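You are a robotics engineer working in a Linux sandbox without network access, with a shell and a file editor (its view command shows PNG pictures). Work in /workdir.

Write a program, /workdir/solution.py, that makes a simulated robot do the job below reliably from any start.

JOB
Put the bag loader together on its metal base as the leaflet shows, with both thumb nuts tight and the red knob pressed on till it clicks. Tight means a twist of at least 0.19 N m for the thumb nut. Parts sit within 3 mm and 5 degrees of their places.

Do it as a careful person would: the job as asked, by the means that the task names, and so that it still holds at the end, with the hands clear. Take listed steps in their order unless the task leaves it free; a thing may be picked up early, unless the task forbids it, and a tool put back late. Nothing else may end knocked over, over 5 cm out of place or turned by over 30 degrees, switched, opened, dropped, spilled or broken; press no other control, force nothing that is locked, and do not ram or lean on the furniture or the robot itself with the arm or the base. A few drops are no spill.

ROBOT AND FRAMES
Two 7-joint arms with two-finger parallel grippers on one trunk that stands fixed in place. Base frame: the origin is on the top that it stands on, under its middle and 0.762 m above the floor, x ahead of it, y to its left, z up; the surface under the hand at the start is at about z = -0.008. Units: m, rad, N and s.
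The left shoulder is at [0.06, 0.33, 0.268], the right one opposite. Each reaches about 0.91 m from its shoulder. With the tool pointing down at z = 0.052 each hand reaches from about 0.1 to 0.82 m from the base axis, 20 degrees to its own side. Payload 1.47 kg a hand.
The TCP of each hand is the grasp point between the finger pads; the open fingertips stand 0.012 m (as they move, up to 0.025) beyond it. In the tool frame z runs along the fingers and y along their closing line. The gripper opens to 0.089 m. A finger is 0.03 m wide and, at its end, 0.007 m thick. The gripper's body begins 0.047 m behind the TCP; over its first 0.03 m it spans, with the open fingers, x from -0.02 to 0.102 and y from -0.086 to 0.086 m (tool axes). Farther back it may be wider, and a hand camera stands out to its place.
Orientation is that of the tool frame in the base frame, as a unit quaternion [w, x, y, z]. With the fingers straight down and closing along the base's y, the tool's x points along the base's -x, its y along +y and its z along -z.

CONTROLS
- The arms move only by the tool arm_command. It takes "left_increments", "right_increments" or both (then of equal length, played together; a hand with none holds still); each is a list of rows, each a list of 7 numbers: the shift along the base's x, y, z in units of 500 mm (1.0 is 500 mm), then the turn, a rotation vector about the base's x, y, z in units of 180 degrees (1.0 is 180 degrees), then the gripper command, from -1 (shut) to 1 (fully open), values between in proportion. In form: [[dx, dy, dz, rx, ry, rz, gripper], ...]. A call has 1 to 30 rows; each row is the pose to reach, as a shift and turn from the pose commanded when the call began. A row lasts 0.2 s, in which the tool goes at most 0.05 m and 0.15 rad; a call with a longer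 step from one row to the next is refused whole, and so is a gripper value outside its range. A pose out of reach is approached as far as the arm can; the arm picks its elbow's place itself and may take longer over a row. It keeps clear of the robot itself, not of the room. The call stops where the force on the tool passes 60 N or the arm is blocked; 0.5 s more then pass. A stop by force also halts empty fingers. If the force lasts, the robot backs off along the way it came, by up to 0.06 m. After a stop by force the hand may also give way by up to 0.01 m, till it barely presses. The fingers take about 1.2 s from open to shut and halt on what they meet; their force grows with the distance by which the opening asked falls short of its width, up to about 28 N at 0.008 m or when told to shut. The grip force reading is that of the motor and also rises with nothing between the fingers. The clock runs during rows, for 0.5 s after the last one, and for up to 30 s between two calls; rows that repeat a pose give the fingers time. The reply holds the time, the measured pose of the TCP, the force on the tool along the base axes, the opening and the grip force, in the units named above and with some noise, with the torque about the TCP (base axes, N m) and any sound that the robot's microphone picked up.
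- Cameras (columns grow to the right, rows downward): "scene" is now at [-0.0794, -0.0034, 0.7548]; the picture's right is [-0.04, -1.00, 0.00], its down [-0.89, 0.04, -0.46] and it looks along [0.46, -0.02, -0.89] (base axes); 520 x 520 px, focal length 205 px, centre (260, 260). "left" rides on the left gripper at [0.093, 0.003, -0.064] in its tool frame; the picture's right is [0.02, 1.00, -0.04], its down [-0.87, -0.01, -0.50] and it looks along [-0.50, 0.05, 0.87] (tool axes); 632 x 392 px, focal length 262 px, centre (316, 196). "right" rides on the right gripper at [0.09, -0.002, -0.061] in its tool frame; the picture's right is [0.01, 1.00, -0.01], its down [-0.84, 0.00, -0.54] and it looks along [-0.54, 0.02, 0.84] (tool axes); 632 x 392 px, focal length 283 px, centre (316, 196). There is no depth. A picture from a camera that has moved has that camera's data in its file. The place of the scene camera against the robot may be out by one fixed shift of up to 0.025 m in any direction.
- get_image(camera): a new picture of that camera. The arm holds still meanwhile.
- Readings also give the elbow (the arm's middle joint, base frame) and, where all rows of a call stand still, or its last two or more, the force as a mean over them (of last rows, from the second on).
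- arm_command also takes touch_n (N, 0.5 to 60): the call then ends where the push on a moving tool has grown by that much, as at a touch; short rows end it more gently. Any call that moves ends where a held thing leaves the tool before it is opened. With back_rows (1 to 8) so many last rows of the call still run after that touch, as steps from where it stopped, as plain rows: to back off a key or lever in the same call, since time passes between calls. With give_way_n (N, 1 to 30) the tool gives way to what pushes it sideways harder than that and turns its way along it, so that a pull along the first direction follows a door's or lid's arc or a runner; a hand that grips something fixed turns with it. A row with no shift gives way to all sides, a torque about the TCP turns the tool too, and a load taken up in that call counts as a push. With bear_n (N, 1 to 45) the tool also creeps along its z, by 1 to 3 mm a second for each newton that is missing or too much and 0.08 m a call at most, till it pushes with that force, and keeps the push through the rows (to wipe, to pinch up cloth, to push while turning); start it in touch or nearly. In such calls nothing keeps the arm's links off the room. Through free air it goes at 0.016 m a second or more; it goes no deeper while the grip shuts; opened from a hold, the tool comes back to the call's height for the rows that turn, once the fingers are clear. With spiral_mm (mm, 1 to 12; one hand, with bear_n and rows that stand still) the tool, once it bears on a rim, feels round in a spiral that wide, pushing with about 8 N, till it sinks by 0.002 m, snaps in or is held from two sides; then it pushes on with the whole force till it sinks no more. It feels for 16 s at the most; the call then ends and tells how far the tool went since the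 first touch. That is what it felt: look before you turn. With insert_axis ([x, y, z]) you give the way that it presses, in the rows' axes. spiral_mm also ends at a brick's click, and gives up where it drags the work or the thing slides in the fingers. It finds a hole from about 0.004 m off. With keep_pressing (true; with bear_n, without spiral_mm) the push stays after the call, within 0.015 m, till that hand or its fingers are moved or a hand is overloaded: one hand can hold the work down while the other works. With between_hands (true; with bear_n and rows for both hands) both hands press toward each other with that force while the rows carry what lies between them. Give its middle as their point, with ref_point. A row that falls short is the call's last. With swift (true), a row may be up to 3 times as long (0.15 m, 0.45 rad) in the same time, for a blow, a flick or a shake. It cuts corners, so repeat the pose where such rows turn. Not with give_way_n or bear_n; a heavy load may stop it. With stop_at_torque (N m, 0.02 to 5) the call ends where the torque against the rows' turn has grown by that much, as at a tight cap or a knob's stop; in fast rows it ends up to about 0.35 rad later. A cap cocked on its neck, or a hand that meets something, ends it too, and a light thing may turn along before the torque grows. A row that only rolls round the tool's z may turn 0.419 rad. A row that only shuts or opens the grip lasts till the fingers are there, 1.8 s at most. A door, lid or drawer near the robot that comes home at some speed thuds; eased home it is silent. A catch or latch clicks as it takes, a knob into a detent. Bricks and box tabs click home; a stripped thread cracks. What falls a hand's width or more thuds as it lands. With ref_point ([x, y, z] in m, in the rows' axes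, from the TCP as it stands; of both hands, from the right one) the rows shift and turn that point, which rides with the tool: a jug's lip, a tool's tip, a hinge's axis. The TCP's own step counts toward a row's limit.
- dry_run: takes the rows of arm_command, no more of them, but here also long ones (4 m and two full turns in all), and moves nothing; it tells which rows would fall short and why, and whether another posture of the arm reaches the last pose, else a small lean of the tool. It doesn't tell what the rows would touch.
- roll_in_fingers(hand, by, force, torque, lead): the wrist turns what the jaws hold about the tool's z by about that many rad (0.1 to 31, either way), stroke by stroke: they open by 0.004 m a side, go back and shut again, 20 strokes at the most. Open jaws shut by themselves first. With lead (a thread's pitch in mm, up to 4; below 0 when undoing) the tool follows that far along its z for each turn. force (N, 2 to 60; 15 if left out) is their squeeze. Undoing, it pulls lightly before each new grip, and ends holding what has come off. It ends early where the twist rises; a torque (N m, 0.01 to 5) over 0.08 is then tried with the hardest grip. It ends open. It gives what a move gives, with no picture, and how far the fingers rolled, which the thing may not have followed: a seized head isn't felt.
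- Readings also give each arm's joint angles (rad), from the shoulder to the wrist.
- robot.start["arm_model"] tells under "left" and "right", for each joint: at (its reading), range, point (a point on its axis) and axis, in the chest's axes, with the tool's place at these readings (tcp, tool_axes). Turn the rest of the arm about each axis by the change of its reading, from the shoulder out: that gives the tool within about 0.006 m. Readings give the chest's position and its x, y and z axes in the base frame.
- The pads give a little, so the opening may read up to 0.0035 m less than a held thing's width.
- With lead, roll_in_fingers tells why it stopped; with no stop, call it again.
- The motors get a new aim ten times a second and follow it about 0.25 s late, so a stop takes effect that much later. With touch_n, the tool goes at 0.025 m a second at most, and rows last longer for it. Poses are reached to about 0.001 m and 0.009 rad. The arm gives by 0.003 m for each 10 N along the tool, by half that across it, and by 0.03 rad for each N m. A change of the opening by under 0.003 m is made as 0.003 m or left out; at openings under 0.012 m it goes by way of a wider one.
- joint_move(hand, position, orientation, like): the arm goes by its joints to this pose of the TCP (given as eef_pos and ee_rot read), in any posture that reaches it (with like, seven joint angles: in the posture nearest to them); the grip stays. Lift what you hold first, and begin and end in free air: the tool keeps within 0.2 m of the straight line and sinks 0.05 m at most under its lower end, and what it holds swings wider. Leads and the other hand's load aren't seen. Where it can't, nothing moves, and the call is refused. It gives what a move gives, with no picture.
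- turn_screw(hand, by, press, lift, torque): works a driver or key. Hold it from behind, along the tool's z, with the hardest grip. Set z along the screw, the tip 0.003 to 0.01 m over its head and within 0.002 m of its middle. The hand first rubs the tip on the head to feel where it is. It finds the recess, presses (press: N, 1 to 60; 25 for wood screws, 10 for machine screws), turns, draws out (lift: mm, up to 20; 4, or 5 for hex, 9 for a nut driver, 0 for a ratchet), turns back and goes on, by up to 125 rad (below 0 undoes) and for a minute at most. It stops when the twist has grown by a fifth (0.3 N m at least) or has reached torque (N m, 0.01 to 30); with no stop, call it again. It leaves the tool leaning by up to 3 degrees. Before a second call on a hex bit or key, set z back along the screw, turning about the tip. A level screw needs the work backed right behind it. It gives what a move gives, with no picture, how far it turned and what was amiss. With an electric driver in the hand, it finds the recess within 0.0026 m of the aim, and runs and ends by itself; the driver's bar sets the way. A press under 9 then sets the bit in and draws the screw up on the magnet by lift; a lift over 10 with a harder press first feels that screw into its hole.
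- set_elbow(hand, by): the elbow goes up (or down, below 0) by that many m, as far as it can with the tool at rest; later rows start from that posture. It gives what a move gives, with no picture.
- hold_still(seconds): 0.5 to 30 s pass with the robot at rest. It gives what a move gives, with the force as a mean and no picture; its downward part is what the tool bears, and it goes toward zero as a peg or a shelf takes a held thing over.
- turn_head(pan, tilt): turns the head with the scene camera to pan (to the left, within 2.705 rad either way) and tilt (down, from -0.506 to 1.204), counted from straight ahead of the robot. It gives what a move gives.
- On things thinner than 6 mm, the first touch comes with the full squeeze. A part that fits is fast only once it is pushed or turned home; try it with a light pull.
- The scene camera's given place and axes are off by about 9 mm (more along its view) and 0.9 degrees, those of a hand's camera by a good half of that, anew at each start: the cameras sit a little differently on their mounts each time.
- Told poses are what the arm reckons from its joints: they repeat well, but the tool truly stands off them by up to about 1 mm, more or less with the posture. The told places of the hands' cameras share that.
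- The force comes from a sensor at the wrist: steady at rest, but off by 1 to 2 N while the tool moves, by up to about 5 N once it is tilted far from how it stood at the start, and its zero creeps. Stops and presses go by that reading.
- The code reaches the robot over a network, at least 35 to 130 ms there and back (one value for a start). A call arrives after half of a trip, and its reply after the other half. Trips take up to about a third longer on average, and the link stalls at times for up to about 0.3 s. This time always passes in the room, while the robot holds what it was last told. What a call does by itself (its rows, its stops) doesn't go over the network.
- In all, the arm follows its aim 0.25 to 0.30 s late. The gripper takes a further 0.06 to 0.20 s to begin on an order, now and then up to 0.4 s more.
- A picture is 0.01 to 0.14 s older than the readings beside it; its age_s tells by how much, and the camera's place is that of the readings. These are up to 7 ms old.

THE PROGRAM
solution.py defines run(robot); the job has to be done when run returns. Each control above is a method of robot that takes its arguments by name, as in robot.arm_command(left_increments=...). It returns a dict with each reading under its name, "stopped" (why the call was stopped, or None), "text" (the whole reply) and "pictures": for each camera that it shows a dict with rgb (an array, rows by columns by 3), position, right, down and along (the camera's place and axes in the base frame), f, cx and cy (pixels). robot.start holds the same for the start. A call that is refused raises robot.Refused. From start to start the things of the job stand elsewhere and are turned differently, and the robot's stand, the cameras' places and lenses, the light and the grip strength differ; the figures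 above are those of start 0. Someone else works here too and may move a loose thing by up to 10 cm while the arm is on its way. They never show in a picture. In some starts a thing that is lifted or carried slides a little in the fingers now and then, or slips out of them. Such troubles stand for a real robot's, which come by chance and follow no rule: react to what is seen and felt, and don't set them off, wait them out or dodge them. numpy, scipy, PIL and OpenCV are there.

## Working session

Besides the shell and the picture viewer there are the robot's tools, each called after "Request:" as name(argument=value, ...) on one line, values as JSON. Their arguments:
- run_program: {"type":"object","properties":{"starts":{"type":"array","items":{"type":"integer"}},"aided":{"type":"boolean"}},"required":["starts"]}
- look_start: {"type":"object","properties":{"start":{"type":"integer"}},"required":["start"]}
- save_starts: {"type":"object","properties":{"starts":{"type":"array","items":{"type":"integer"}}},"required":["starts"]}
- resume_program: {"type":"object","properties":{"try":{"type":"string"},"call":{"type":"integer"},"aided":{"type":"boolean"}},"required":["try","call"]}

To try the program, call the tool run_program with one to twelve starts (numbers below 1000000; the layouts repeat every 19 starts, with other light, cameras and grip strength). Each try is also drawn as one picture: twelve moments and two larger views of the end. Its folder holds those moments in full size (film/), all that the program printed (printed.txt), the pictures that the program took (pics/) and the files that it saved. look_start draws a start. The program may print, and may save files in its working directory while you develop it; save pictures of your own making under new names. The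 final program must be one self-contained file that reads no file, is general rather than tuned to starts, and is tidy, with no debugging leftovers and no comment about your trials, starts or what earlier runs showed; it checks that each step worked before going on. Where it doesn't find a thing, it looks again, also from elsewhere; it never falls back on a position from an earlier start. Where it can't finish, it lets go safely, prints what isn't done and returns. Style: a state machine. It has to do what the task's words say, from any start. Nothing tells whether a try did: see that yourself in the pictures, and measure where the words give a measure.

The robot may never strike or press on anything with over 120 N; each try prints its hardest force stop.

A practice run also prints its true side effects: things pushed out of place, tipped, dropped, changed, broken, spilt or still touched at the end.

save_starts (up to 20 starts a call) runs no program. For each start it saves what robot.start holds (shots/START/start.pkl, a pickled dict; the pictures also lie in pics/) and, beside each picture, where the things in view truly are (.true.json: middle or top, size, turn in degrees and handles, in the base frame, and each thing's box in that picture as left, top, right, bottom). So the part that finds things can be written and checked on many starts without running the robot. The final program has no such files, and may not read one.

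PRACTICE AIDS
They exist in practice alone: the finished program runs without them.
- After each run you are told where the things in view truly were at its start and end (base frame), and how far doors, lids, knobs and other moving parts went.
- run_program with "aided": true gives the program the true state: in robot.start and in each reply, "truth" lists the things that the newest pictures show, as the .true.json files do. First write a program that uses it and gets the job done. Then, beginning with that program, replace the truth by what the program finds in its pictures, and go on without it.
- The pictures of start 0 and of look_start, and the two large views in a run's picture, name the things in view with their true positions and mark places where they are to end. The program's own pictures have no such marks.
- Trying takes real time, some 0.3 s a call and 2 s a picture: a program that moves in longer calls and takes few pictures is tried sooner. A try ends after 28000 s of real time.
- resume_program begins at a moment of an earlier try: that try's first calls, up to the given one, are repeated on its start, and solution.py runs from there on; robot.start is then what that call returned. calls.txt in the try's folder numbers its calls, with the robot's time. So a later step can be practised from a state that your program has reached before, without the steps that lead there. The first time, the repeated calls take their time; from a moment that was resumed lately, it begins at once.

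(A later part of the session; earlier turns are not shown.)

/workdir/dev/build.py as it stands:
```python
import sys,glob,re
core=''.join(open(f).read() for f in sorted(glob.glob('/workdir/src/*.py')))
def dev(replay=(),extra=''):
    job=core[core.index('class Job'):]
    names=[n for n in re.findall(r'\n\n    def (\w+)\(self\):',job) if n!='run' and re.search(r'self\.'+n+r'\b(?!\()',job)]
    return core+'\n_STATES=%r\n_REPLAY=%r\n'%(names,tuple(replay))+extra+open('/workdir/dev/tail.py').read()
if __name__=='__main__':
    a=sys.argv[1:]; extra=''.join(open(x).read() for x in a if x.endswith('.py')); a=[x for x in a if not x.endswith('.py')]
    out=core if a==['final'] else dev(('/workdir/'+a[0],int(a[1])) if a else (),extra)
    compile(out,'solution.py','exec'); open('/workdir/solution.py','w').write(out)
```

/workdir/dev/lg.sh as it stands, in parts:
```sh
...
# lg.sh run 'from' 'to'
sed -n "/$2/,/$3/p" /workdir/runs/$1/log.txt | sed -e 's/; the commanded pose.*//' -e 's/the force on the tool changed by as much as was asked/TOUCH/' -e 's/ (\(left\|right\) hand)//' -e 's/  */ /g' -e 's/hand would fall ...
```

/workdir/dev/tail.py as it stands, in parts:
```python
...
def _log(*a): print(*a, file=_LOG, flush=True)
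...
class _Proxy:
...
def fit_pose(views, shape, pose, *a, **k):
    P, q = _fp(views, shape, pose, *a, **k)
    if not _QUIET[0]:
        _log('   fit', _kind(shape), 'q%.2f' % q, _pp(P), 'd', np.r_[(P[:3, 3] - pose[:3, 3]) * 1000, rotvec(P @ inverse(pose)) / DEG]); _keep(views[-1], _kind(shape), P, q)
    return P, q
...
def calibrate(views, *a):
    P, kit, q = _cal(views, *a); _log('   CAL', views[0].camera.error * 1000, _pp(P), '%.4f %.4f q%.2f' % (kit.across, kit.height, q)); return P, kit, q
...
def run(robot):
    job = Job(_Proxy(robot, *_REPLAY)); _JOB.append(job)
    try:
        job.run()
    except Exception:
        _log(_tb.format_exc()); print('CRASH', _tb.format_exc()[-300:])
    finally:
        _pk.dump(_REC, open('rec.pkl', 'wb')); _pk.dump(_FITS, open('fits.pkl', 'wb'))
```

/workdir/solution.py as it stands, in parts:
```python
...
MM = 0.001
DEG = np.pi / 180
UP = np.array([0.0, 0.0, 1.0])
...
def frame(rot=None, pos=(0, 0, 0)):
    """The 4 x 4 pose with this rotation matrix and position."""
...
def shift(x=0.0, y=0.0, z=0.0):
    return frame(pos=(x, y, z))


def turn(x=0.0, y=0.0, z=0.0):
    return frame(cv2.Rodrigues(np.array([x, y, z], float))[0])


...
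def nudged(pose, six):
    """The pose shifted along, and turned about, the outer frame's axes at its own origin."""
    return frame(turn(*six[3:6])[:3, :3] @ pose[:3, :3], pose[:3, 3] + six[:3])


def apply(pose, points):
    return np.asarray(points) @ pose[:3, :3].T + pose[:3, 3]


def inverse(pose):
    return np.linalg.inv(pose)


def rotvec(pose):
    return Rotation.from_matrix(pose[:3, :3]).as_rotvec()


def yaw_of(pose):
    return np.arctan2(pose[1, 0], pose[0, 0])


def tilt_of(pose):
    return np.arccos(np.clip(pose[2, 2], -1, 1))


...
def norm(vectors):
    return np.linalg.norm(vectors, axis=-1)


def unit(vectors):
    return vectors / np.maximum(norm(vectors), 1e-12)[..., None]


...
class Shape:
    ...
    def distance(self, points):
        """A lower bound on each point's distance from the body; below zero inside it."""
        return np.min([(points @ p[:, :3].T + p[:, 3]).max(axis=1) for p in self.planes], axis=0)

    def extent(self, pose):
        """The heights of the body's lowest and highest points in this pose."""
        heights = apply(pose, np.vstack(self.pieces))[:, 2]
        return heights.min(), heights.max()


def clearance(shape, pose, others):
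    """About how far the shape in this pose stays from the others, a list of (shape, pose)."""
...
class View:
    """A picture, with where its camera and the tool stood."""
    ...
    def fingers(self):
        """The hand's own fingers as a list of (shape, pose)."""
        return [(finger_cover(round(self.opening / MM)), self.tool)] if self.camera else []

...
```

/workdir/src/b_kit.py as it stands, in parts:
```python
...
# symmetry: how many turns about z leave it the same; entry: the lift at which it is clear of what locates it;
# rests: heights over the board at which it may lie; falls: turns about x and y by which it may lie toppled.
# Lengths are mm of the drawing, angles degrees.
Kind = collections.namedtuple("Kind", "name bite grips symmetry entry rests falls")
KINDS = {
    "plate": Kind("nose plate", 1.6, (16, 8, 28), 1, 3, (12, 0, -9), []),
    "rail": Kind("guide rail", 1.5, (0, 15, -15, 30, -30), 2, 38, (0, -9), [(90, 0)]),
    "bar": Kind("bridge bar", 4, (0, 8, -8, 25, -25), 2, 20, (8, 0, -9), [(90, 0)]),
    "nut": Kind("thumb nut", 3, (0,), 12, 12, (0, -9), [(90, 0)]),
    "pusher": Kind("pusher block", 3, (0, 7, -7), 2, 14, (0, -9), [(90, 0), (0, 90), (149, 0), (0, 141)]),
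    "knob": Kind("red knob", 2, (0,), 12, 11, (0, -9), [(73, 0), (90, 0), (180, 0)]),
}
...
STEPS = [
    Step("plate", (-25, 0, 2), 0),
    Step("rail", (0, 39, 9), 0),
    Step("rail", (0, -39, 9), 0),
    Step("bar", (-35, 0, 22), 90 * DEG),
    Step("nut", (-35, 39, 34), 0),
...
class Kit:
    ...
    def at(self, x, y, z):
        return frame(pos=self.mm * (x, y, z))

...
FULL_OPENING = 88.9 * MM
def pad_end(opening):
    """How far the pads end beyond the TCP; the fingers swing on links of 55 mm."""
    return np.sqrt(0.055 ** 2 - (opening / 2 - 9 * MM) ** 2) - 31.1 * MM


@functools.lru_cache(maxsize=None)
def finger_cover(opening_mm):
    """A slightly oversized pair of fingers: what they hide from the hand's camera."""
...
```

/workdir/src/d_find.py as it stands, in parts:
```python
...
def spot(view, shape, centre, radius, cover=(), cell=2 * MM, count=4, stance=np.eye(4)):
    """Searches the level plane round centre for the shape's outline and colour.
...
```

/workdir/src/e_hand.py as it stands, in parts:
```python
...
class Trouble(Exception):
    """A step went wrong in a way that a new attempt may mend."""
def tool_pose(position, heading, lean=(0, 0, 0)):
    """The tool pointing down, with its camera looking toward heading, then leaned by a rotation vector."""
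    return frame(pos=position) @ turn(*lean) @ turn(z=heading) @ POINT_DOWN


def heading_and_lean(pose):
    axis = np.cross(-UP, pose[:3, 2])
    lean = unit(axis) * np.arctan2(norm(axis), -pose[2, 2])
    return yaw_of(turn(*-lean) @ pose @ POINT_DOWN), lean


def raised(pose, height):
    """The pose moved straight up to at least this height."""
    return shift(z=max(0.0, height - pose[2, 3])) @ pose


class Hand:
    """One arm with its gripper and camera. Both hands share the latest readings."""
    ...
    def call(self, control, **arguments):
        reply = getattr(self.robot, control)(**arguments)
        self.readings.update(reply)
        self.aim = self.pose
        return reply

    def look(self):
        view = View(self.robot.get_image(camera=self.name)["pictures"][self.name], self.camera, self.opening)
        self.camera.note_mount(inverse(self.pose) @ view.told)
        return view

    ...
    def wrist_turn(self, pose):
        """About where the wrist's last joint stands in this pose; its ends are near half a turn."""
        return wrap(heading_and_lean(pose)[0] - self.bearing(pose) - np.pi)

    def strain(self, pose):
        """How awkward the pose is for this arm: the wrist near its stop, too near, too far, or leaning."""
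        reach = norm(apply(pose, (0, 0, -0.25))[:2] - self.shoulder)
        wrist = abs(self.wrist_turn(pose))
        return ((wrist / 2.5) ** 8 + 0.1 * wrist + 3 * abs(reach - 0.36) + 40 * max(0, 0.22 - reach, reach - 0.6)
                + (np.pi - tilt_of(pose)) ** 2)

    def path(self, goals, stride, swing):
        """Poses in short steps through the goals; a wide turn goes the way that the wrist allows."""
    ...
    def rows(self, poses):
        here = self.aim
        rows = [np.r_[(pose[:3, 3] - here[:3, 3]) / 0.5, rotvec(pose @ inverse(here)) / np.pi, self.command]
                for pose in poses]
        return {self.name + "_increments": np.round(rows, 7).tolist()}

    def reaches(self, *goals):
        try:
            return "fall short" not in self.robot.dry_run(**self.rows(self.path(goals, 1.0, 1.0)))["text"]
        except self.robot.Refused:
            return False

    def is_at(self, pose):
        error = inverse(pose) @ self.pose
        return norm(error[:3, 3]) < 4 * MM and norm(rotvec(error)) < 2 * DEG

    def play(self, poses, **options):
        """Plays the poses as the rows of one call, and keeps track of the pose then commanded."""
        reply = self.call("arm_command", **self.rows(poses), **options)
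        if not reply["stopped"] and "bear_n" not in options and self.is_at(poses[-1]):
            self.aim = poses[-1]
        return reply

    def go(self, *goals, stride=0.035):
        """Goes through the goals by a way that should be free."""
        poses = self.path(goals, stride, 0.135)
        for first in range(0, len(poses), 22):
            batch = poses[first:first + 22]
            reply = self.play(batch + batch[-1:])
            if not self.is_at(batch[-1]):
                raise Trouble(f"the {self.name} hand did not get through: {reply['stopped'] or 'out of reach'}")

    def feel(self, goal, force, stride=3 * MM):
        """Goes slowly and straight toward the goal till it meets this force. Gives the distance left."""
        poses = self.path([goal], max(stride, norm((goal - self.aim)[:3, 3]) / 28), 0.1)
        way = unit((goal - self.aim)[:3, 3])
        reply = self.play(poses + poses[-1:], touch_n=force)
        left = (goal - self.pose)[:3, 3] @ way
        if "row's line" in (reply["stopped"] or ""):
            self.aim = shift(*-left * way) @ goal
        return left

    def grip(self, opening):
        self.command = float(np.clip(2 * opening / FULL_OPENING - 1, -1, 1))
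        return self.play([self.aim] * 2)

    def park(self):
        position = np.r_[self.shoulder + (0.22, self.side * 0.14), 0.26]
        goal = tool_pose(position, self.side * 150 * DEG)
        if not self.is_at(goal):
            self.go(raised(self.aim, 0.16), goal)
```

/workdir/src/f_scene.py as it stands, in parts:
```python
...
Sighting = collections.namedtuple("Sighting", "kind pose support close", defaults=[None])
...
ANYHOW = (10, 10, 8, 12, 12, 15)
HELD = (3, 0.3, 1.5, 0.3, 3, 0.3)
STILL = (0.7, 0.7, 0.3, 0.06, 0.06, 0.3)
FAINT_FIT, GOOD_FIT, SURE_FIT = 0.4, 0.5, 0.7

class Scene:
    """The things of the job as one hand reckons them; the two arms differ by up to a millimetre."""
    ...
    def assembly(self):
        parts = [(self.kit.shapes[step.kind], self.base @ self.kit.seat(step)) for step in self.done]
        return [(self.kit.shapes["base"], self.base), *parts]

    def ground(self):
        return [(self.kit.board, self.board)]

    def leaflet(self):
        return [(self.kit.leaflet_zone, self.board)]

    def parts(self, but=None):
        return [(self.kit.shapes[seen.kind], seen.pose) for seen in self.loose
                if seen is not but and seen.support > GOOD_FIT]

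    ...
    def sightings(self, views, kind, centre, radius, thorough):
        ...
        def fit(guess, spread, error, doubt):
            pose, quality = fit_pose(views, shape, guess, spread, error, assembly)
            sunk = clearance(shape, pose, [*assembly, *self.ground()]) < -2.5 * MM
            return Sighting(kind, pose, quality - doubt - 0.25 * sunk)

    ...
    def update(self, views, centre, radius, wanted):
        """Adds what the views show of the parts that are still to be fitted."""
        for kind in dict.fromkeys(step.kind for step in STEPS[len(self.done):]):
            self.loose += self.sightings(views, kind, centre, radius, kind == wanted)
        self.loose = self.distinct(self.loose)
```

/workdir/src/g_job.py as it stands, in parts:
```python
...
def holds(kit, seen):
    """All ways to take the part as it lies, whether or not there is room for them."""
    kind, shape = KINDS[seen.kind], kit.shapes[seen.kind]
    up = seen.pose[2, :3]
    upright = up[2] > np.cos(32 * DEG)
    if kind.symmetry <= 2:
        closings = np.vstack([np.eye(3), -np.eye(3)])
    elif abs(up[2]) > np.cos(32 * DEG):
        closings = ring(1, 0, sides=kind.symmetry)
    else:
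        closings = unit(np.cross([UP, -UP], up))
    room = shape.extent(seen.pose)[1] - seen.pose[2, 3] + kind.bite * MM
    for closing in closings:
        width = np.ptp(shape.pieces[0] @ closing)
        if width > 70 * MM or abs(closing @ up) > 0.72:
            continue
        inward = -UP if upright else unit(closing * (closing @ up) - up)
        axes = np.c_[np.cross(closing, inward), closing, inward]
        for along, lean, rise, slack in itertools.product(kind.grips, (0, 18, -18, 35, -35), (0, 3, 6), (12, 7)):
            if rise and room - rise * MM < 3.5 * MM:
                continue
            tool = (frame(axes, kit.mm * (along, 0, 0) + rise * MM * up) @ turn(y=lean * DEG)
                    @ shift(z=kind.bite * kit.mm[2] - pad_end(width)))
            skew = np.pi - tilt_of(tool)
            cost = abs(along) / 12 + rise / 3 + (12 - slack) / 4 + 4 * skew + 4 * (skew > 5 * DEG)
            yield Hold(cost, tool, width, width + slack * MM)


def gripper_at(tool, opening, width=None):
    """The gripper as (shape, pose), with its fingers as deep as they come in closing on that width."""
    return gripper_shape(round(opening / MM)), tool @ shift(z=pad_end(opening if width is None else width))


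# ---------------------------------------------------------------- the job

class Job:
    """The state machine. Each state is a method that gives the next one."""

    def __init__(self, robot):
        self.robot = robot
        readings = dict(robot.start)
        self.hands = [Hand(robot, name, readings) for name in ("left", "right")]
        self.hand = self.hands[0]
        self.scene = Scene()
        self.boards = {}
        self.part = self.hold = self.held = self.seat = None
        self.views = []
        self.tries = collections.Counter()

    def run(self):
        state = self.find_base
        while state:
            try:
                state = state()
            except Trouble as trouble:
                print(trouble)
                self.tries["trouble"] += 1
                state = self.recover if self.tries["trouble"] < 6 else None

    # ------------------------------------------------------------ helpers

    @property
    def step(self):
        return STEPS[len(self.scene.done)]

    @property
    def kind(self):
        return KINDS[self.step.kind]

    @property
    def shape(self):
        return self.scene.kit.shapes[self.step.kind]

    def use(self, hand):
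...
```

```bash
cd /workdir && python3 - <<'EOF'
s=open('src/e_hand.py').read()
a=s.index("    def play("); b=s.index("    def grip(")
s=s[:a]+'''    def play(self, poses, **options):
        """Plays the poses as the rows of one call, and keeps track of the pose then commanded."""
        reply = self.call("arm_command", **self.rows(poses), **options)
        if not reply["stopped"] and (self.is_at(poses[-1]) or norm(self.force) > 5):
            self.aim = poses[-1]
        return reply

    def go(self, *goals, stride=0.035):
        """Goes through the goals by a way that should be free."""
        poses = self.path(goals, stride, 0.135)
        for first in range(0, len(poses), 22):
            batch = poses[first:first + 22]
            reply = self.play(batch + batch[-1:])
            if not reply["stopped"] and self.aim is not batch[-1]:
                reply = self.play(self.path(batch[-1:], 0.01, 0.1)[:8] + batch[-1:] * 0)
            if not self.is_at(batch[-1]) or "held thing" in (reply["stopped"] or ""):
                raise Trouble(reply["stopped"] or f"the {self.name} hand did not get through")

    def feel(self, goal, force, stride=3 * MM):
        """Goes slowly and straight toward the goal till it meets this force. Gives the distance left."""
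        poses = self.path([goal], max(stride, norm((goal - self.aim)[:3, 3]) / 28), 0.1)
        way = unit((goal - self.aim)[:3, 3])
        stopped = self.play(poses + poses[-1:], touch_n=force)["stopped"] or ""
        left = (goal - self.pose)[:3, 3] @ way
        if "row's line" in stopped:
            self.aim = shift(*-left * way) @ goal
        if "held thing" in stopped:
            raise Trouble(stopped)
        return left

'''+s[b:]
s=s.replace(" + batch[-1:] * 0","")
open('src/e_hand.py','w').write(s)

s=open('src/f_scene.py').read()
s=s.replace("""        parts = [(self.kit.shapes[step.kind], self.base @ self.kit.seat(step)) for step in self.done]
""","""        parts = [(self.kit.shapes[step.kind], self.base @ pose) for step, pose in zip(STEPS, self.done)]
""")
s=s.replace("""            sunk = clearance(shape, pose, [*assembly, *self.ground()]) < -2.5 * MM
            return Sighting(kind, pose, quality - doubt - 0.25 * sunk)""","""            sunk = any(other.distance(apply(inverse(place) @ pose, shape.points)).min() < -3 * MM
                       or other is shape and norm((place - pose)[:3, 3]) < 8 * MM
                       for other, place in assembly + self.ground())
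            return Sighting(kind, pose, quality - doubt - 0.3 * sunk)""")
open('src/f_scene.py','w').write(s)

s=open('src/b_kit.py').read()
s=s.replace('Kind("thumb nut", 3, (0,),','Kind("thumb nut", 2, (0, 7, -7),').replace('Kind("red knob", 2, (0,),','Kind("red knob", 2, (0, 7, -7),')
open('src/b_kit.py','w').write(s)

s=open('src/g_job.py').read()
s=s[:s.index("# ---------------------------------------------------------------- the job")]
s=s.replace("""            tool = (frame(axes, kit.mm * (along, 0, 0) + rise * MM * up) @ turn(y=lean * DEG)
""","""            tool = (frame(axes, (along * axes[:, 0] + rise * up) * MM) @ turn(y=lean * DEG)
""")
s=s.replace("""            cost = abs(along) / 12 + rise / 3 + (12 - slack) / 4 + 4 * skew + 4 * (skew > 5 * DEG)
""","""            best_rise = 6 if abs(closing[2]) > 0.5 else 0
            cost = (1.5 * abs(along) / max(kind.grips) + abs(rise - best_rise) / 3 + (12 - slack) / 4
                    + 4 * skew + 4 * (skew > 5 * DEG))
""")
s+='''# ---------------------------------------------------------------- the job

NUT_TORQUES = (0.28,) * 7 + (0.24, 0.21)
PRESS_LIMIT = 52
MOST_TROUBLES = 10
MOST_SURVEYS = 20


class Job:
    """The state machine. Each state is a method that gives the next one; a Trouble leads to recover.

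    find_base -> calibrate_hand -> survey -> choose -> inspect -> choose -> pick -> carry -> insert -> release
    -> check -> (screw or press -> check) -> choose ... -> finish; a part that is held askew goes to set_down.
    """

    def __init__(self, robot):
        self.robot = robot
        readings = dict(robot.start)
        self.hands = [Hand(robot, name, readings) for name in ("left", "right")]
        self.hand = self.hands[0]
        self.scene = Scene()
        self.boards = {}
        self.part = self.hold = self.held = self.seat = None
        self.views = []
        self.fastened = False
        self.tries = collections.Counter()

    def run(self):
        state = self.find_base
        while state:
            try:
                state = state()
            except (Trouble, self.robot.Refused) as trouble:
                print("Trouble:", trouble)
                self.tries["troubles"] += 1
                state = self.recover if self.tries["troubles"] < MOST_TROUBLES else self.finish

    # ------------------------------------------------------------ helpers

    @property
    def step(self):
        return STEPS[len(self.scene.done)]

    @property
    def kind(self):
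        return KINDS[self.step.kind]

    @property
    def shape(self):
        return self.scene.kit.shapes[self.step.kind]

    def use(self, hand):
        for other in self.hands:
            if other is not hand:
                other.park()
        self.hand = hand
        self.scene.board = self.boards.get(hand, self.scene.board)

    def route(self, goal):
        """Up, across and down: high enough for gripper and load to clear the work and the leaflet."""
        def bodies(tool):
            load = [] if self.held is None else [(self.shape, tool @ self.held)]
            return [gripper_at(tool, FULL_OPENING, 20 * MM), *load]

        start = self.hand.aim
        top = max(shape.extent(pose)[1] for shape, pose in self.scene.assembly() + self.scene.parts()) + 12 * MM
        top += max(tool[2, 3] - shape.extent(pose)[0] for tool in (start, goal) for shape, pose in bodies(tool))
        top += 0.02 * (self.held is None)
        for height in top + np.array([0, 0.04, 0.08, 0.14]):
            way = [raised(start, height), raised(goal, height)]
            across = [tool for tool in self.hand.path(way, 0.1, 0.4) if tool[2, 3] > height - MM]
            if all(clearance(*body, self.scene.leaflet()) > 5 * MM for tool in across for body in bodies(tool)):
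                break
        return [*way, goal]

    def travel(self, goal):
        self.hand.go(*self.route(goal), stride=0.035 if self.held is None else 0.025)

    def withdraw(self):
        """Lets go, if the fingers hold anything, and lifts the hand clear."""
        hand = self.hand
        if hand.command < -0.99 and hand.opening > 2 * MM:
            hand.grip(hand.opening + 8 * MM)
        self.held = None
        back = hand.aim @ shift(z=-0.02)
        hand.go(back, self.route(back)[1], stride=0.015)

    def look_twice(self, hover):
        """Two views of what lies under this pose, from the side and from the pose itself, with open fingers."""
        hand, views = self.hand, []
        hand.command = 1.0
        hover = self.route(hover)[1]
        sign = 1 if hand.wrist_turn(hover) > 0 else -1
        asides = [hover @ turn(z=sign * angle * DEG) for angle in (60, -60, 30, -30)]
        asides += [hover @ shift(0, y, -0.02) for y in (0.05, -0.05)]
        aside = next((pose for pose in asides if hand.reaches(*self.route(pose)[:2], hover)), shift(z=0.05) @ hover)
        for pose in (self.route(aside)[1], hover):
            self.travel(pose)
            views.append(hand.look())
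        return views

    def seats(self, hand, held):
        """The part's seat on the base in each turn that is as good, the handiest first."""
        seat = self.scene.kit.seat(self.step)
        if self.step.kind == "knob":
            seat[:2, 3] = self.scene.done[-1][:2, 3]
        seats = [seat @ turn(z=2 * np.pi * k / self.kind.symmetry) for k in range(self.kind.symmetry)]
        return sorted(seats, key=lambda seat: hand.strain(self.scene.base @ seat @ inverse(held)))

    def measure_load(self, error):
        """Sees how the part sits in the fingers. Gives the view, or None if the part sits askew."""
        if abs(self.hand.opening - self.hold.width) > 4 * MM:
            raise Trouble(f"the {self.kind.name} has left the fingers")
        view, cover = self.hand.look(), self.scene.assembly()
        pose, quality = fit_pose([view], self.shape, view.tool @ self.held, HELD, error, cover, view.tool)
        slid, better = fit_pose([view], self.shape, pose, SLID, 12 * MM, cover, view.tool)
        if better > quality + 0.06:
            pose, quality = slid, better
        self.held = inverse(view.tool) @ pose
        return view if quality > FAINT_FIT and tilt_of(self.held) > 170 * DEG else None

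    # ------------------------------------------------------------ states: finding things

    def find_base(self):
        """Parks the arms and finds the metal base roughly with the head's camera."""
        for hand in self.hands:
            hand.park()
        attempt = self.tries["troubles"]
        if attempt:
            self.hand.call("turn_head", pan=(0, 0.3, -0.3)[attempt % 3], tilt=1.1)
        view = View(self.robot.get_image(camera="scene")["pictures"]["scene"])
        matches = spot(view, self.scene.kit.shapes["base"], np.array([0.35, 0, 0.03]), 0.45, cell=4 * MM)
        self.scene.board = matches[attempt // 3][1]
        return self.calibrate_hand

    def calibrate_hand(self):
        """Measures one hand's camera against the base, and the base's height by a light touch."""
        scene = self.scene
        hand = next(hand for hand in self.hands if hand not in self.boards)
        self.use(hand)
        hand.command = 1.0
        near, views = scene.board[:3, 3], []
        for heading, height in ((180, 0.2), (260, 0.1), (180, 0.1), (100, 0.1), (10, 0.1)):
            heading = hand.side * (heading - 15 * self.tries["troubles"]) * DEG
            goal = tool_pose(near + height * UP, heading) @ shift(x=-0.01)
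            if hand.reaches(goal):
                hand.go(goal)
                views.append(hand.look())
        if len(views) < 3:
            raise Trouble(f"the {hand.name} hand cannot look round the base")
        base, kit, quality = calibrate(views, scene.kit, near)
        if quality < GOOD_FIT:
            raise Trouble(f"the {hand.name} camera does not show the base")
        hand.grip(0)
        top = frame(hand.aim[:3, :3], apply(base, (17 * kit.mm[0], 0, fingertips(0))))
        hand.go(shift(z=0.06) @ top, shift(z=0.015) @ top, stride=0.01)
        rise = hand.feel(shift(z=-8 * MM) @ top, 3, 1.5 * MM) - 8 * MM + hand.force[2] * 0.1 * MM
        print("TOUCH %.2f base %.1f" % (rise / MM, (base[2, 3] + rise) / MM), hand.force[2])
        hand.go(shift(z=0.09) @ top)
        if abs(rise) > 6 * MM:
            raise Trouble("the base is not felt where it is seen")
        hand.camera.error[:3] += rise * views[-1].told[2, :3]
        scene.kit = kit
        scene.board = self.boards[hand] = shift(z=rise) @ base
        return self.survey

    def survey(self):
        """Looks over the board and the table round it, each time from another place."""
        scene, hand = self.scene, self.hand
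        self.tries["surveys"] += 1
        if self.tries["surveys"] > MOST_SURVEYS:
            return self.finish
        hand = min(self.boards, key=lambda other: (self.tries[other], other is not hand))
        aside, back, facing = STATIONS[self.tries[hand] % len(STATIONS)]
        self.tries[hand] += 1
        self.use(hand)
        hand.command = 1.0
        over = apply(scene.board, np.array([-20 - hand.side * aside, back, 220]) * MM)
        goal = tool_pose(over, yaw_of(scene.board) + (90 + hand.side * facing) * DEG)
        if hand.reaches(*self.route(goal)):
            self.travel(goal)
            wanted = self.step.kind if self.part else None
            scene.update([hand.look()], apply(goal, (-0.08, 0, 0)), 0.33, wanted)
        return self.choose if len(self.boards) == len(self.hands) else self.calibrate_hand

    def choose(self):
        """Chooses the part for this step, and the hand and hold for which there is room."""
        scene = self.scene
        candidates = [seen for seen in scene.loose if seen.kind == self.step.kind]
        if not candidates:
            return self.survey
        part = self.part = max(candidates, key=lambda seen: (
            bool(seen.close), seen.support + 0.2 * (norm((seen.pose - scene.base)[:2, 3]) < 0.1)))
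        others = [*scene.parts(but=part), *scene.assembly(), *scene.leaflet()]

        def cost(hand, hold):
            tool = part.pose @ hold.tool
            placing = scene.base @ self.seats(hand, inverse(hold.tool))[0] @ hold.tool
            change = 0.5 * norm(rotvec(inverse(hand.aim) @ tool)) if hand is part.close else 2 * bool(part.close)
            return hold.cost + hand.strain(tool) + 0.5 * hand.strain(placing) + 0.3 * (hand is not self.hand) + change

        options = sorted(itertools.product(self.hands, holds(scene.kit, part)), key=lambda option: cost(*option))
        refused = []
        for margin, (hand, hold) in itertools.product((5 * MM, 1 * MM), options):
            tool = part.pose @ hold.tool
            body = gripper_at(tool, hold.opening, hold.width)
            if any(hand is other and norm(rotvec(inverse(pose) @ tool)) < 5 * DEG for other, pose in refused) \\
                    or clearance(*body, scene.ground()) < 0.7 * MM or clearance(*body, others) < margin:
                continue
            self.use(hand)
            if hand.reaches(*self.route(tool @ shift(z=-HOVER)), tool):
                self.hold = hold
                return self.pick if part.close is hand else self.inspect
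            refused.append((hand, tool))
        scene.loose = [seen for seen in scene.loose if seen is not part]
        raise Trouble(f"no hand can get at the {self.kind.name}")

    def inspect(self):
        """Measures the part and its neighbours from nearby."""
        scene, expected = self.scene, self.part.pose[:3, 3]

        def is_near(seen):
            return norm(seen.pose[:2, 3] - expected[:2]) < 0.04

        self.views = self.look_twice(self.part.pose @ self.hold.tool @ shift(z=-HOVER))
        scene.loose = [seen for seen in scene.loose if not is_near(seen)]
        scene.update(self.views, expected, 0.14, self.step.kind)
        scene.loose = [seen._replace(close=self.hand if is_near(seen) else None) for seen in scene.loose
                       if seen.support > GOOD_FIT or not is_near(seen)]
        self.tries["inspections"] += 1
        if self.tries["inspections"] % 5 == 0:
            raise Trouble(f"the {self.kind.name} is hard to make out")
        return self.choose

    # ------------------------------------------------------------ states: handling a part

    def pick(self):
        """Takes the part, after a last look that it is still there."""
        hand, scene, hold = self.hand, self.scene, self.hold
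        rest = [seen._replace(close=None) for seen in scene.loose if seen is not self.part]
        scene.loose = [*rest, self.part._replace(close=None)]
        tool = self.part.pose @ hold.tool
        hand.grip(hold.opening)
        self.travel(tool @ shift(z=-HOVER))
        if hand.feel(tool @ shift(z=-0.03), 8) > 3 * MM:
            raise Trouble(f"the hand met something above the {self.kind.name}")
        view = hand.look()
        if fit_pose([view], self.shape, self.part.pose, STILL, 2 * MM, scene.assembly())[1] < FAINT_FIT:
            raise Trouble(f"the {self.kind.name} has moved")
        pose, _ = fit_pose([*self.views, view], self.shape, self.part.pose, STILL, 1 * MM, scene.assembly())
        if hand.feel(pose @ hold.tool, 8) > 3 * MM:
            raise Trouble(f"the fingers met something on the way to the {self.kind.name}")
        hand.grip(0)
        if abs(hand.opening - hold.width) > 4 * MM:
            raise Trouble(f"the fingers missed the {self.kind.name}")
        self.held = inverse(hold.tool)
        self.held[[0, 2], 3] = (inverse(hand.pose) @ pose)[[0, 2], 3]
        scene.loose = rest
        hand.go(shift(z=0.015) @ hand.aim, stride=6 * MM)
        return self.carry

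    def carry(self):
        """Brings the part over its seat, if it can be put in the way it is held."""
        if tilt_of(self.held) > 170 * DEG:
            for seat in self.seats(self.hand, self.held):
                way = self.route(self.scene.base @ seat @ inverse(self.held))
                if self.hand.reaches(*way):
                    self.seat = seat
                    self.hand.go(*way[:2], stride=0.025)
                    return self.insert
        return self.set_down

    def set_down(self):
        """Lays the part on a free patch of the board, as upright as the hand can lean, to take it anew."""
        hand, scene, held = self.hand, self.scene, self.held
        skew = np.pi - tilt_of(held)
        lean = min(skew, np.clip(skew - 18 * DEG, 38 * DEG, 58 * DEG))
        others = [*scene.parts(), *scene.assembly(), *scene.leaflet()]
        options = []
        for x, y, yaw in itertools.product((-230, -190, -150, 190, 215), (-60, -10, 40, 90), range(0, 360, 30)):
            pose = scene.board @ scene.kit.at(x, y, 0) @ turn(z=yaw * DEG)
            pose = nudged(pose, np.r_[0, 0, 0, (lean - skew) * unit(heading_and_lean(pose @ inverse(held))[1])])
            bodies = [(self.shape, pose), gripper_at(pose @ inverse(held), hand.opening)]
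            down = shift(z=scene.height(0) - min(shape.extent(place)[0] for shape, place in bodies))
            tool = down @ pose @ inverse(held)
            cost = hand.strain(tool) + 3 * norm((tool - hand.aim)[:2, 3]) + abs(x) / 100
            options.append((cost, tool, [(shape, down @ place) for shape, place in bodies]))
        options.sort(key=lambda option: option[0])
        for margin, (_, tool, bodies) in itertools.product((0.035, 0.01), options):
            if all(clearance(*body, others) > margin for body in bodies) and hand.reaches(*self.route(tool)):
                self.travel(shift(z=0.03) @ tool)
                hand.feel(shift(z=-4 * MM) @ tool, 4)
                self.withdraw()
                scene.loose.append(Sighting(self.step.kind, frame(pos=(tool @ held)[:3, 3]), SURE_FIT))
                return self.choose
        raise Trouble(f"there is no free place for the {self.kind.name}")

    def insert(self):
        """Lines the part up by sight and lowers it by feel."""
        hand, scene = self.hand, self.scene
        hover = shift(z=self.kind.entry * scene.kit.mm[2] + 4 * MM)
        if not self.measure_load(4 * MM):
            return self.set_down
        goal = hover @ scene.base @ self.seat @ inverse(self.held)
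        hand.go(raised(goal, hand.aim[2, 3]))
        hand.feel(goal, 6)
        view = self.measure_load(2 * MM)
        if not view:
            return self.set_down
        base, _ = fit_pose([view], scene.kit.shapes["base"], scene.base, STILL, 1.5 * MM,
                           [*scene.assembly()[1:], (self.shape, view.tool @ self.held)])
        goal = base @ self.seat @ inverse(self.held)
        hand.go(hover @ goal)
        for force in (5, 8):
            short = hand.feel(shift(z=-4 * MM) @ goal, force, 2 * MM) - 4 * MM
            print("left %.1f" % (short / MM))
            if short < self.kind.proud * scene.kit.mm[2] + 2.7 * MM:
                return self.release
        hand.go(shift(z=4 * MM) @ hover @ goal, stride=5 * MM)
        self.tries["insertions"] += 1
        return self.insert if self.tries["insertions"] % 3 else self.set_down

    def release(self):
        self.withdraw()
        return self.check

    def check(self):
        """Sees whether the part sits in its place, and goes on to fasten it, or to the next step."""
        scene, kind = self.scene, self.kind
        proud = 0 if self.fastened else kind.proud * scene.kit.mm[2]
        expected = shift(z=proud) @ scene.base @ self.seat
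        views = self.look_twice(tool_pose(expected[:3, 3] + 0.085 * UP, heading_and_lean(self.hand.aim)[0]))
        cover = scene.assembly()
        pose, quality = fit_pose(views, self.shape, expected, SEATED, 3 * MM, cover)
        askew, better = fit_pose(views, self.shape, pose, ANYHOW, 6 * MM, cover)
        if better > quality + 0.06:
            pose, quality = askew, better
        base, _ = fit_pose(views, scene.kit.shapes["base"], scene.base, NESTED, 2 * MM, [*cover[1:], (self.shape, pose)])
        scene.base_on_board = inverse(scene.board) @ base
        error = inverse(shift(z=proud) @ base @ self.seat) @ pose
        print("check", (error[:3, 3] / MM).round(1), (rotvec(error) / DEG).round(1), round(quality, 2))
        if quality < FAINT_FIT or norm(error[:2, 3]) > 2.2 * MM or abs(error[2, 3]) > 1.5 * MM + proud / 2 \\
                or tilt_of(error) > (6 if kind.proud else 2.5) * DEG:
            scene.loose.append(Sighting(self.step.kind, pose, SURE_FIT))
            raise Trouble(f"the {kind.name} does not sit in its place")
        if kind.proud and not self.fastened:
            return self.screw if self.step.kind == "nut" else self.press
        scene.done.append(self.seat @ shift(*error[:2, 3]))
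        self.fastened = False
        self.tries.clear()
        return self.choose if len(scene.done) < len(STEPS) else self.finish

    def screw(self):
        """Runs the nut down its stud and tightens it."""
        hand, scene = self.hand, self.scene
        width = np.ptp(self.shape.pieces[0][:, 1])
        middle = (scene.base @ self.seat)[:3, 3]
        tool = tool_pose(middle + pad_end(width) * UP, heading_and_lean(hand.aim)[0])
        hand.grip(width + 12 * MM)
        self.travel(shift(z=0.04) @ tool)
        if hand.feel(shift(z=3 * MM) @ tool, 8) > 3 * MM:
            raise Trouble("the fingers met something on the way to the thumb nut")
        for torque in NUT_TORQUES:
            reply = hand.call("roll_in_fingers", hand=hand.name, by=8.0, lead=1.0, torque=torque)
            hand.command = 2 * (width + 12 * MM) / FULL_OPENING - 1
            self.fastened = "torque asked" in reply["text"]
            if self.fastened:
                self.withdraw()
                return self.check
            hand.go(tool)
        raise Trouble("the thumb nut does not come tight")

    def press(self):
        """Presses the knob down with the shut fingertips, harder step by step, till it clicks."""
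        hand = self.hand
        top = self.scene.base @ self.seat
        tool = tool_pose(np.r_[top[:2, 3], self.shape.extent(top)[1] + fingertips(0)], heading_and_lean(hand.aim)[0])
        hand.grip(0)
        self.travel(shift(z=0.025) @ tool)
        rest = hand.force
        if abs(hand.feel(shift(z=-5 * MM) @ tool, 3, 2 * MM) - 7 * MM) > 5 * MM:
            raise Trouble("the knob is not felt where it is seen")
        aims = [hand.aim]
        while not self.fastened and norm(hand.force - rest) < PRESS_LIMIT and len(aims) < 18:
            # The arm bends aside under load, which would drag the pusher along its slide.
            drift = (hand.pose - tool)[:2, 3] - 0.25 * MM * (hand.force - rest)[:2]
            aims.append(shift(*-drift.clip(-2 * MM, 2 * MM), -2 * MM) @ aims[-1])
            reply = hand.play([aims[-1]] * 2)
            self.fastened = any(sound in reply["text"] for sound in ("snap", "click"))
            if reply["stopped"]:
                break
        hand.play([*aims[::-1], shift(z=5 * MM) @ aims[0]])
        self.withdraw()
        if not self.fastened:
            raise Trouble("the knob does not click")
        return self.check

    # ------------------------------------------------------------ states: troubles and the end

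    def recover(self):
        """Gets clear after a trouble, and takes the step up again from what is in the fingers."""
        if len(self.boards) < len(self.hands):
            return self.calibrate_hand if self.boards else self.find_base
        if self.held is not None and self.hand.opening > 3 * MM:
            self.hand.go(self.route(self.hand.aim)[0], stride=0.01)
            return self.carry if self.measure_load(4 * MM) and self.tries["troubles"] % 2 else self.set_down
        dropped = self.held is not None
        self.withdraw()
        return self.survey if dropped else self.choose

    def finish(self):
        """Lets go safely, takes the hands clear and tells what is not done."""
        try:
            if self.held is not None:
                self.hand.feel(shift(z=-0.15) @ self.hand.aim, 5)
                self.withdraw()
            self.hand.park()
        except (Trouble, self.robot.Refused) as trouble:
            print("The hand could not be parked:", trouble)
        missing = [KINDS[step.kind].name for step in STEPS[len(self.scene.done):]]
        print("Not done: " + ", ".join(missing) if missing else "The bag loader is put together.")


def run(robot):
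    Job(robot).run()
'''
s=s.replace("NUT_TORQUES = ","""# Places from which a hand surveys: mm to its own side of the board's middle, mm toward the leaflet, facing.
STATIONS = [(130, 80, 180), (150, 0, 90), (60, 20, 0), (220, 40, 230), (40, -20, 150)]
HOVER = 0.075
NUT_TORQUES = """)
open('src/g_job.py','w').write(s)

s=open('src/b_kit.py').read()
s=s.replace('"name bite grips symmetry entry rests falls"','"name bite grips symmetry entry proud rests falls"')
s=s.replace("1, 3, (12","1, 3, 0, (12").replace("2, 38, (0","2, 38, 0, (0").replace("2, 20, (8","2, 20, 0, (8").replace("12, 12, (0","12, 12, 5, (0").replace("2, 14, (0","2, 14, 0, (0").replace("12, 11, (0","12, 11, 1, (0")
s=s.replace("# rests: heights","# proud: how high it rests before it is fastened;\n# rests: heights")
s=s.replace('''@functools.lru_cache(maxsize=None)
def finger_cover''','''def fingertips(opening):
    return pad_end(opening) + 1.4 * MM


@functools.lru_cache(maxsize=None)
def finger_cover''')
open('src/b_kit.py','w').write(s)
s=open('src/f_scene.py').read()
s=s.replace("FAINT_FIT, GOOD","SLID = (8, 0.3, 6, 0.3, 12, 0.3)\nSEATED = (2, 2, 0.7, 0.5, 0.5, 8)\nNESTED = (0.4, 0.4, 0.02, 0.01, 0.01, 0.3)\nFAINT_FIT, GOOD")
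open('src/f_scene.py','w').write(s)
s=open('dev/tail.py').read()
s=s.replace("_STD = ","""import builtins as _bi
def print(*a, **k):
    if k.get('file'): return _bi.print(*a, **k)
    _log('>>', *a)
    if str(a[0]).startswith(('Not done', 'The bag', 'CRASH')): _bi.print(*a)
_STD = """,1)
s=s.replace("""    job = Job(_Proxy(robot, *_REPLAY)); _JOB.append(job)
""","""    job = Job(_Proxy(robot, *_REPLAY)); _JOB.append(job)
    if '_hook' in globals(): _hook(job)
""")
open('dev/tail.py','w').write(s)
EOF
python3 dev/build.py; grep -n "^_STATES" solution.py; which git
cat > dev/sum.py <<'EOF'
# sum.py prefix... : compact summary of runs
import sys,glob,re,os
AB=dict(find_base='F',calibrate_hand='C',survey='S',choose='',inspect='i',pick='p',carry='c',set_down='D',insert='n',release='',check='k',screw='W',press='P',recover='R',finish='END',shove='H',unscrew='U')
for pre in sys.argv[1:]:
    if pre.startswith('-'): continue
    for d in sorted(glob.glob('/workdir/runs/'+pre+'*')):
        if not os.path.exists(d+'/log.txt'): continue
        L=open(d+'/log.txt').read().split('\n'); seq=''; last=None; n=0; tr=[]; cpu=0
        for l in L:
            m=re.match(r'(\d+) ',l)
            if m: n=int(m[1])
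            if l.startswith('=='):
                w=l.split(); cpu=w[4]
                if w[2]!=last: seq+=' '+w[2]; last=w[2]
                seq+=AB.get(w[1],w[1])
            if l.startswith(('>> Trouble','>> Not','>> CRASH','>> The hand')):
                t=re.sub(r'stopped in row \d+ \((l|r)\w+ hand\): |; the commanded.*|Trouble: |>> |the ','',l); tr.append('%d:%s'%(n,t.replace('held thing left tool','DROP')[:60]))
            if l.startswith('>> JUDGE'): tr.append(l[3:])
        print(os.path.basename(d),'n%d cpu%s'%(n,cpu),seq,'|','; '.join(tr))
EOF
```

```text
1303:_STATES=['find_base', 'calibrate_hand', 'survey', 'choose', 'inspect', 'pick', 'carry', 'set_down', 'insert', 'release', 'check', 'screw', 'press', 'recover', 'finish']which: no git in (/usr/local/sbin:/usr/local/bin:/usr/sbin:/usr/bin:/sbin:/bin)
```

Request:
run_program(starts=[0,1,2], aided=true)

```text
start 0: the program ran to its end; ended at 1752 s after 1088 calls; force stops 0; side effects: none; picture: runs/012_start0/film.png
truly, at the start (base frame, m): nose plate middle [0.406, -0.047, 0.014], turned -111.0 degrees; guide rail middle [0.191, 0.118, 0.009], turned -85.0 degrees; guide rail middle [0.379, 0.197, 0.009], turned 1.0 degrees; bridge bar middle [0.26, -0.161, 0.012], turned 57.0 degrees; pusher block middle [0.365, -0.156, 0.016], turned 72.0 degrees; thumb nut middle [0.319, -0.31, 0.001], turned -113.0 degrees; thumb nut middle [0.407, -0.214, 0.008], turned -85.0 degrees; pusher knob middle [0.207, 0.03, 0.013], turned 85.0 degrees; bag loader leaflet middle [0.557, -0.071, 0.12], turned -89.0 degrees; loader base middle [0.278, -0.058, 0.033], turned -92.0 degrees; bag loader kitting board middle [0.306, -0.041, 0.002], turned -92.0 degrees
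truly, at the end (base frame, m): nose plate middle [0.278, -0.036, 0.031], turned -92.0 degrees; guide rail middle [0.242, -0.057, 0.037], turned -92.0 degrees; guide rail middle [0.314, -0.06, 0.037], turned -92.0 degrees; bridge bar middle [0.279, -0.026, 0.05], turned 88.0 degrees; pusher block middle [0.276, -0.069, 0.054], turned 95.0 degrees; thumb nut middle [0.243, -0.025, 0.061], turned -139.0 degrees; thumb nut middle [0.316, -0.028, 0.061], turned -80.0 degrees; pusher knob middle [0.207, 0.03, 0.013], turned 85.0 degrees
Not done: pusher block, red knob

start 1: the program ran to its end; ended at 238 s after 137 calls; force stops 2, the hardest at 74 N; side effects: none; picture: runs/012_start1/film.png
truly, at the start (base frame, m): nose plate middle [0.479, 0.019, 0.017], turned 108.0 degrees; guide rail middle [0.285, 0.173, 0.012], turned -107.0 degrees; guide rail middle [0.223, 0.074, 0.012], turned -73.0 degrees; bridge bar middle [0.349, -0.167, 0.015], turned 91.0 degrees; pusher block middle [0.366, 0.126, 0.019], turned -176.0 degrees; thumb nut middle [0.253, -0.304, 0.003], turned -121.0 degrees; thumb nut middle [0.228, -0.118, 0.004], turned 153.0 degrees; pusher knob middle [0.427, -0.224, 0.016], turned 173.0 degrees; loader base middle [0.346, -0.034, 0.036], turned -79.0 degrees; bag loader kitting board middle [0.372, -0.009, 0.005], turned -79.0 degrees; bag loader leaflet middle [0.641, 0.042, 0.118], turned -81.0 degrees
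truly, at the end (base frame, m): nose plate middle [0.322, -0.236, 0.006], turned 161.0 degrees; guide rail middle [0.285, 0.173, 0.012], turned -107.0 degrees; guide rail middle [0.223, 0.074, 0.012], turned -73.0 degrees; bridge bar middle [0.349, -0.167, 0.015], turned 91.0 degrees; pusher block middle [0.366, 0.126, 0.019], turned -176.0 degrees; thumb nut middle [0.253, -0.304, 0.003], turned -121.0 degrees; thumb nut middle [0.228, -0.117, 0.004], turned 153.0 degrees; pusher knob middle [0.427, -0.224, 0.016], turned 173.0 degrees
Not done: nose plate, guide rail, guide rail, bridge bar, thumb nut, thumb nut, pusher block, red knob

start 2: the program ran to its end; ended at 259 s after 155 calls; force stops 1, the hardest at 75 N; side effects: none; picture: runs/012_start2/film.png
truly, at the start (base frame, m): nose plate middle [0.461, 0.078, 0.023], turned -116.0 degrees; guide rail middle [0.554, 0.29, 0.018], turned 156.0 degrees; guide rail middle [0.263, 0.224, 0.018], turned -136.0 degrees; bridge bar middle [0.234, 0.031, 0.021], turned -106.0 degrees; pusher block middle [0.366, -0.075, 0.026], turned -35.0 degrees; thumb nut middle [0.224, -0.053, 0.017], turned -133.0 degrees; pusher knob middle [0.281, -0.07, 0.022], turned 2.0 degrees; bag loader leaflet middle [0.597, -0.033, 0.141], turned -122.0 degrees; loader base middle [0.334, 0.129, 0.044], turned -123.0 degrees; bag loader kitting board middle [0.371, 0.129, 0.01], turned -123.0 degrees
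truly, at the end (base frame, m): nose plate middle [0.387, 0.324, 0.01], turned -63.0 degrees; guide rail middle [0.554, 0.29, 0.018], turned 156.0 degrees; guide rail middle [0.263, 0.224, 0.018], turned -136.0 degrees; bridge bar middle [0.234, 0.031, 0.021], turned -106.0 degrees; pusher block middle [0.366, -0.075, 0.026], turned -35.0 degrees; thumb nut middle [0.092, -0.023, 0.017], turned -150.0 degrees; thumb nut middle [0.224, -0.053, 0.017], turned -133.0 degrees; pusher knob middle [0.281, -0.07, 0.022], turned 2.0 degrees; loader base middle [0.334, 0.129, 0.044], turned -123.0 degrees; bag loader kitting board middle [0.371, 0.129, 0.01], turned -123.0 degrees
Not done: nose plate, guide rail, guide rail, bridge bar, thumb nut, thumb nut, pusher block, red knob
```

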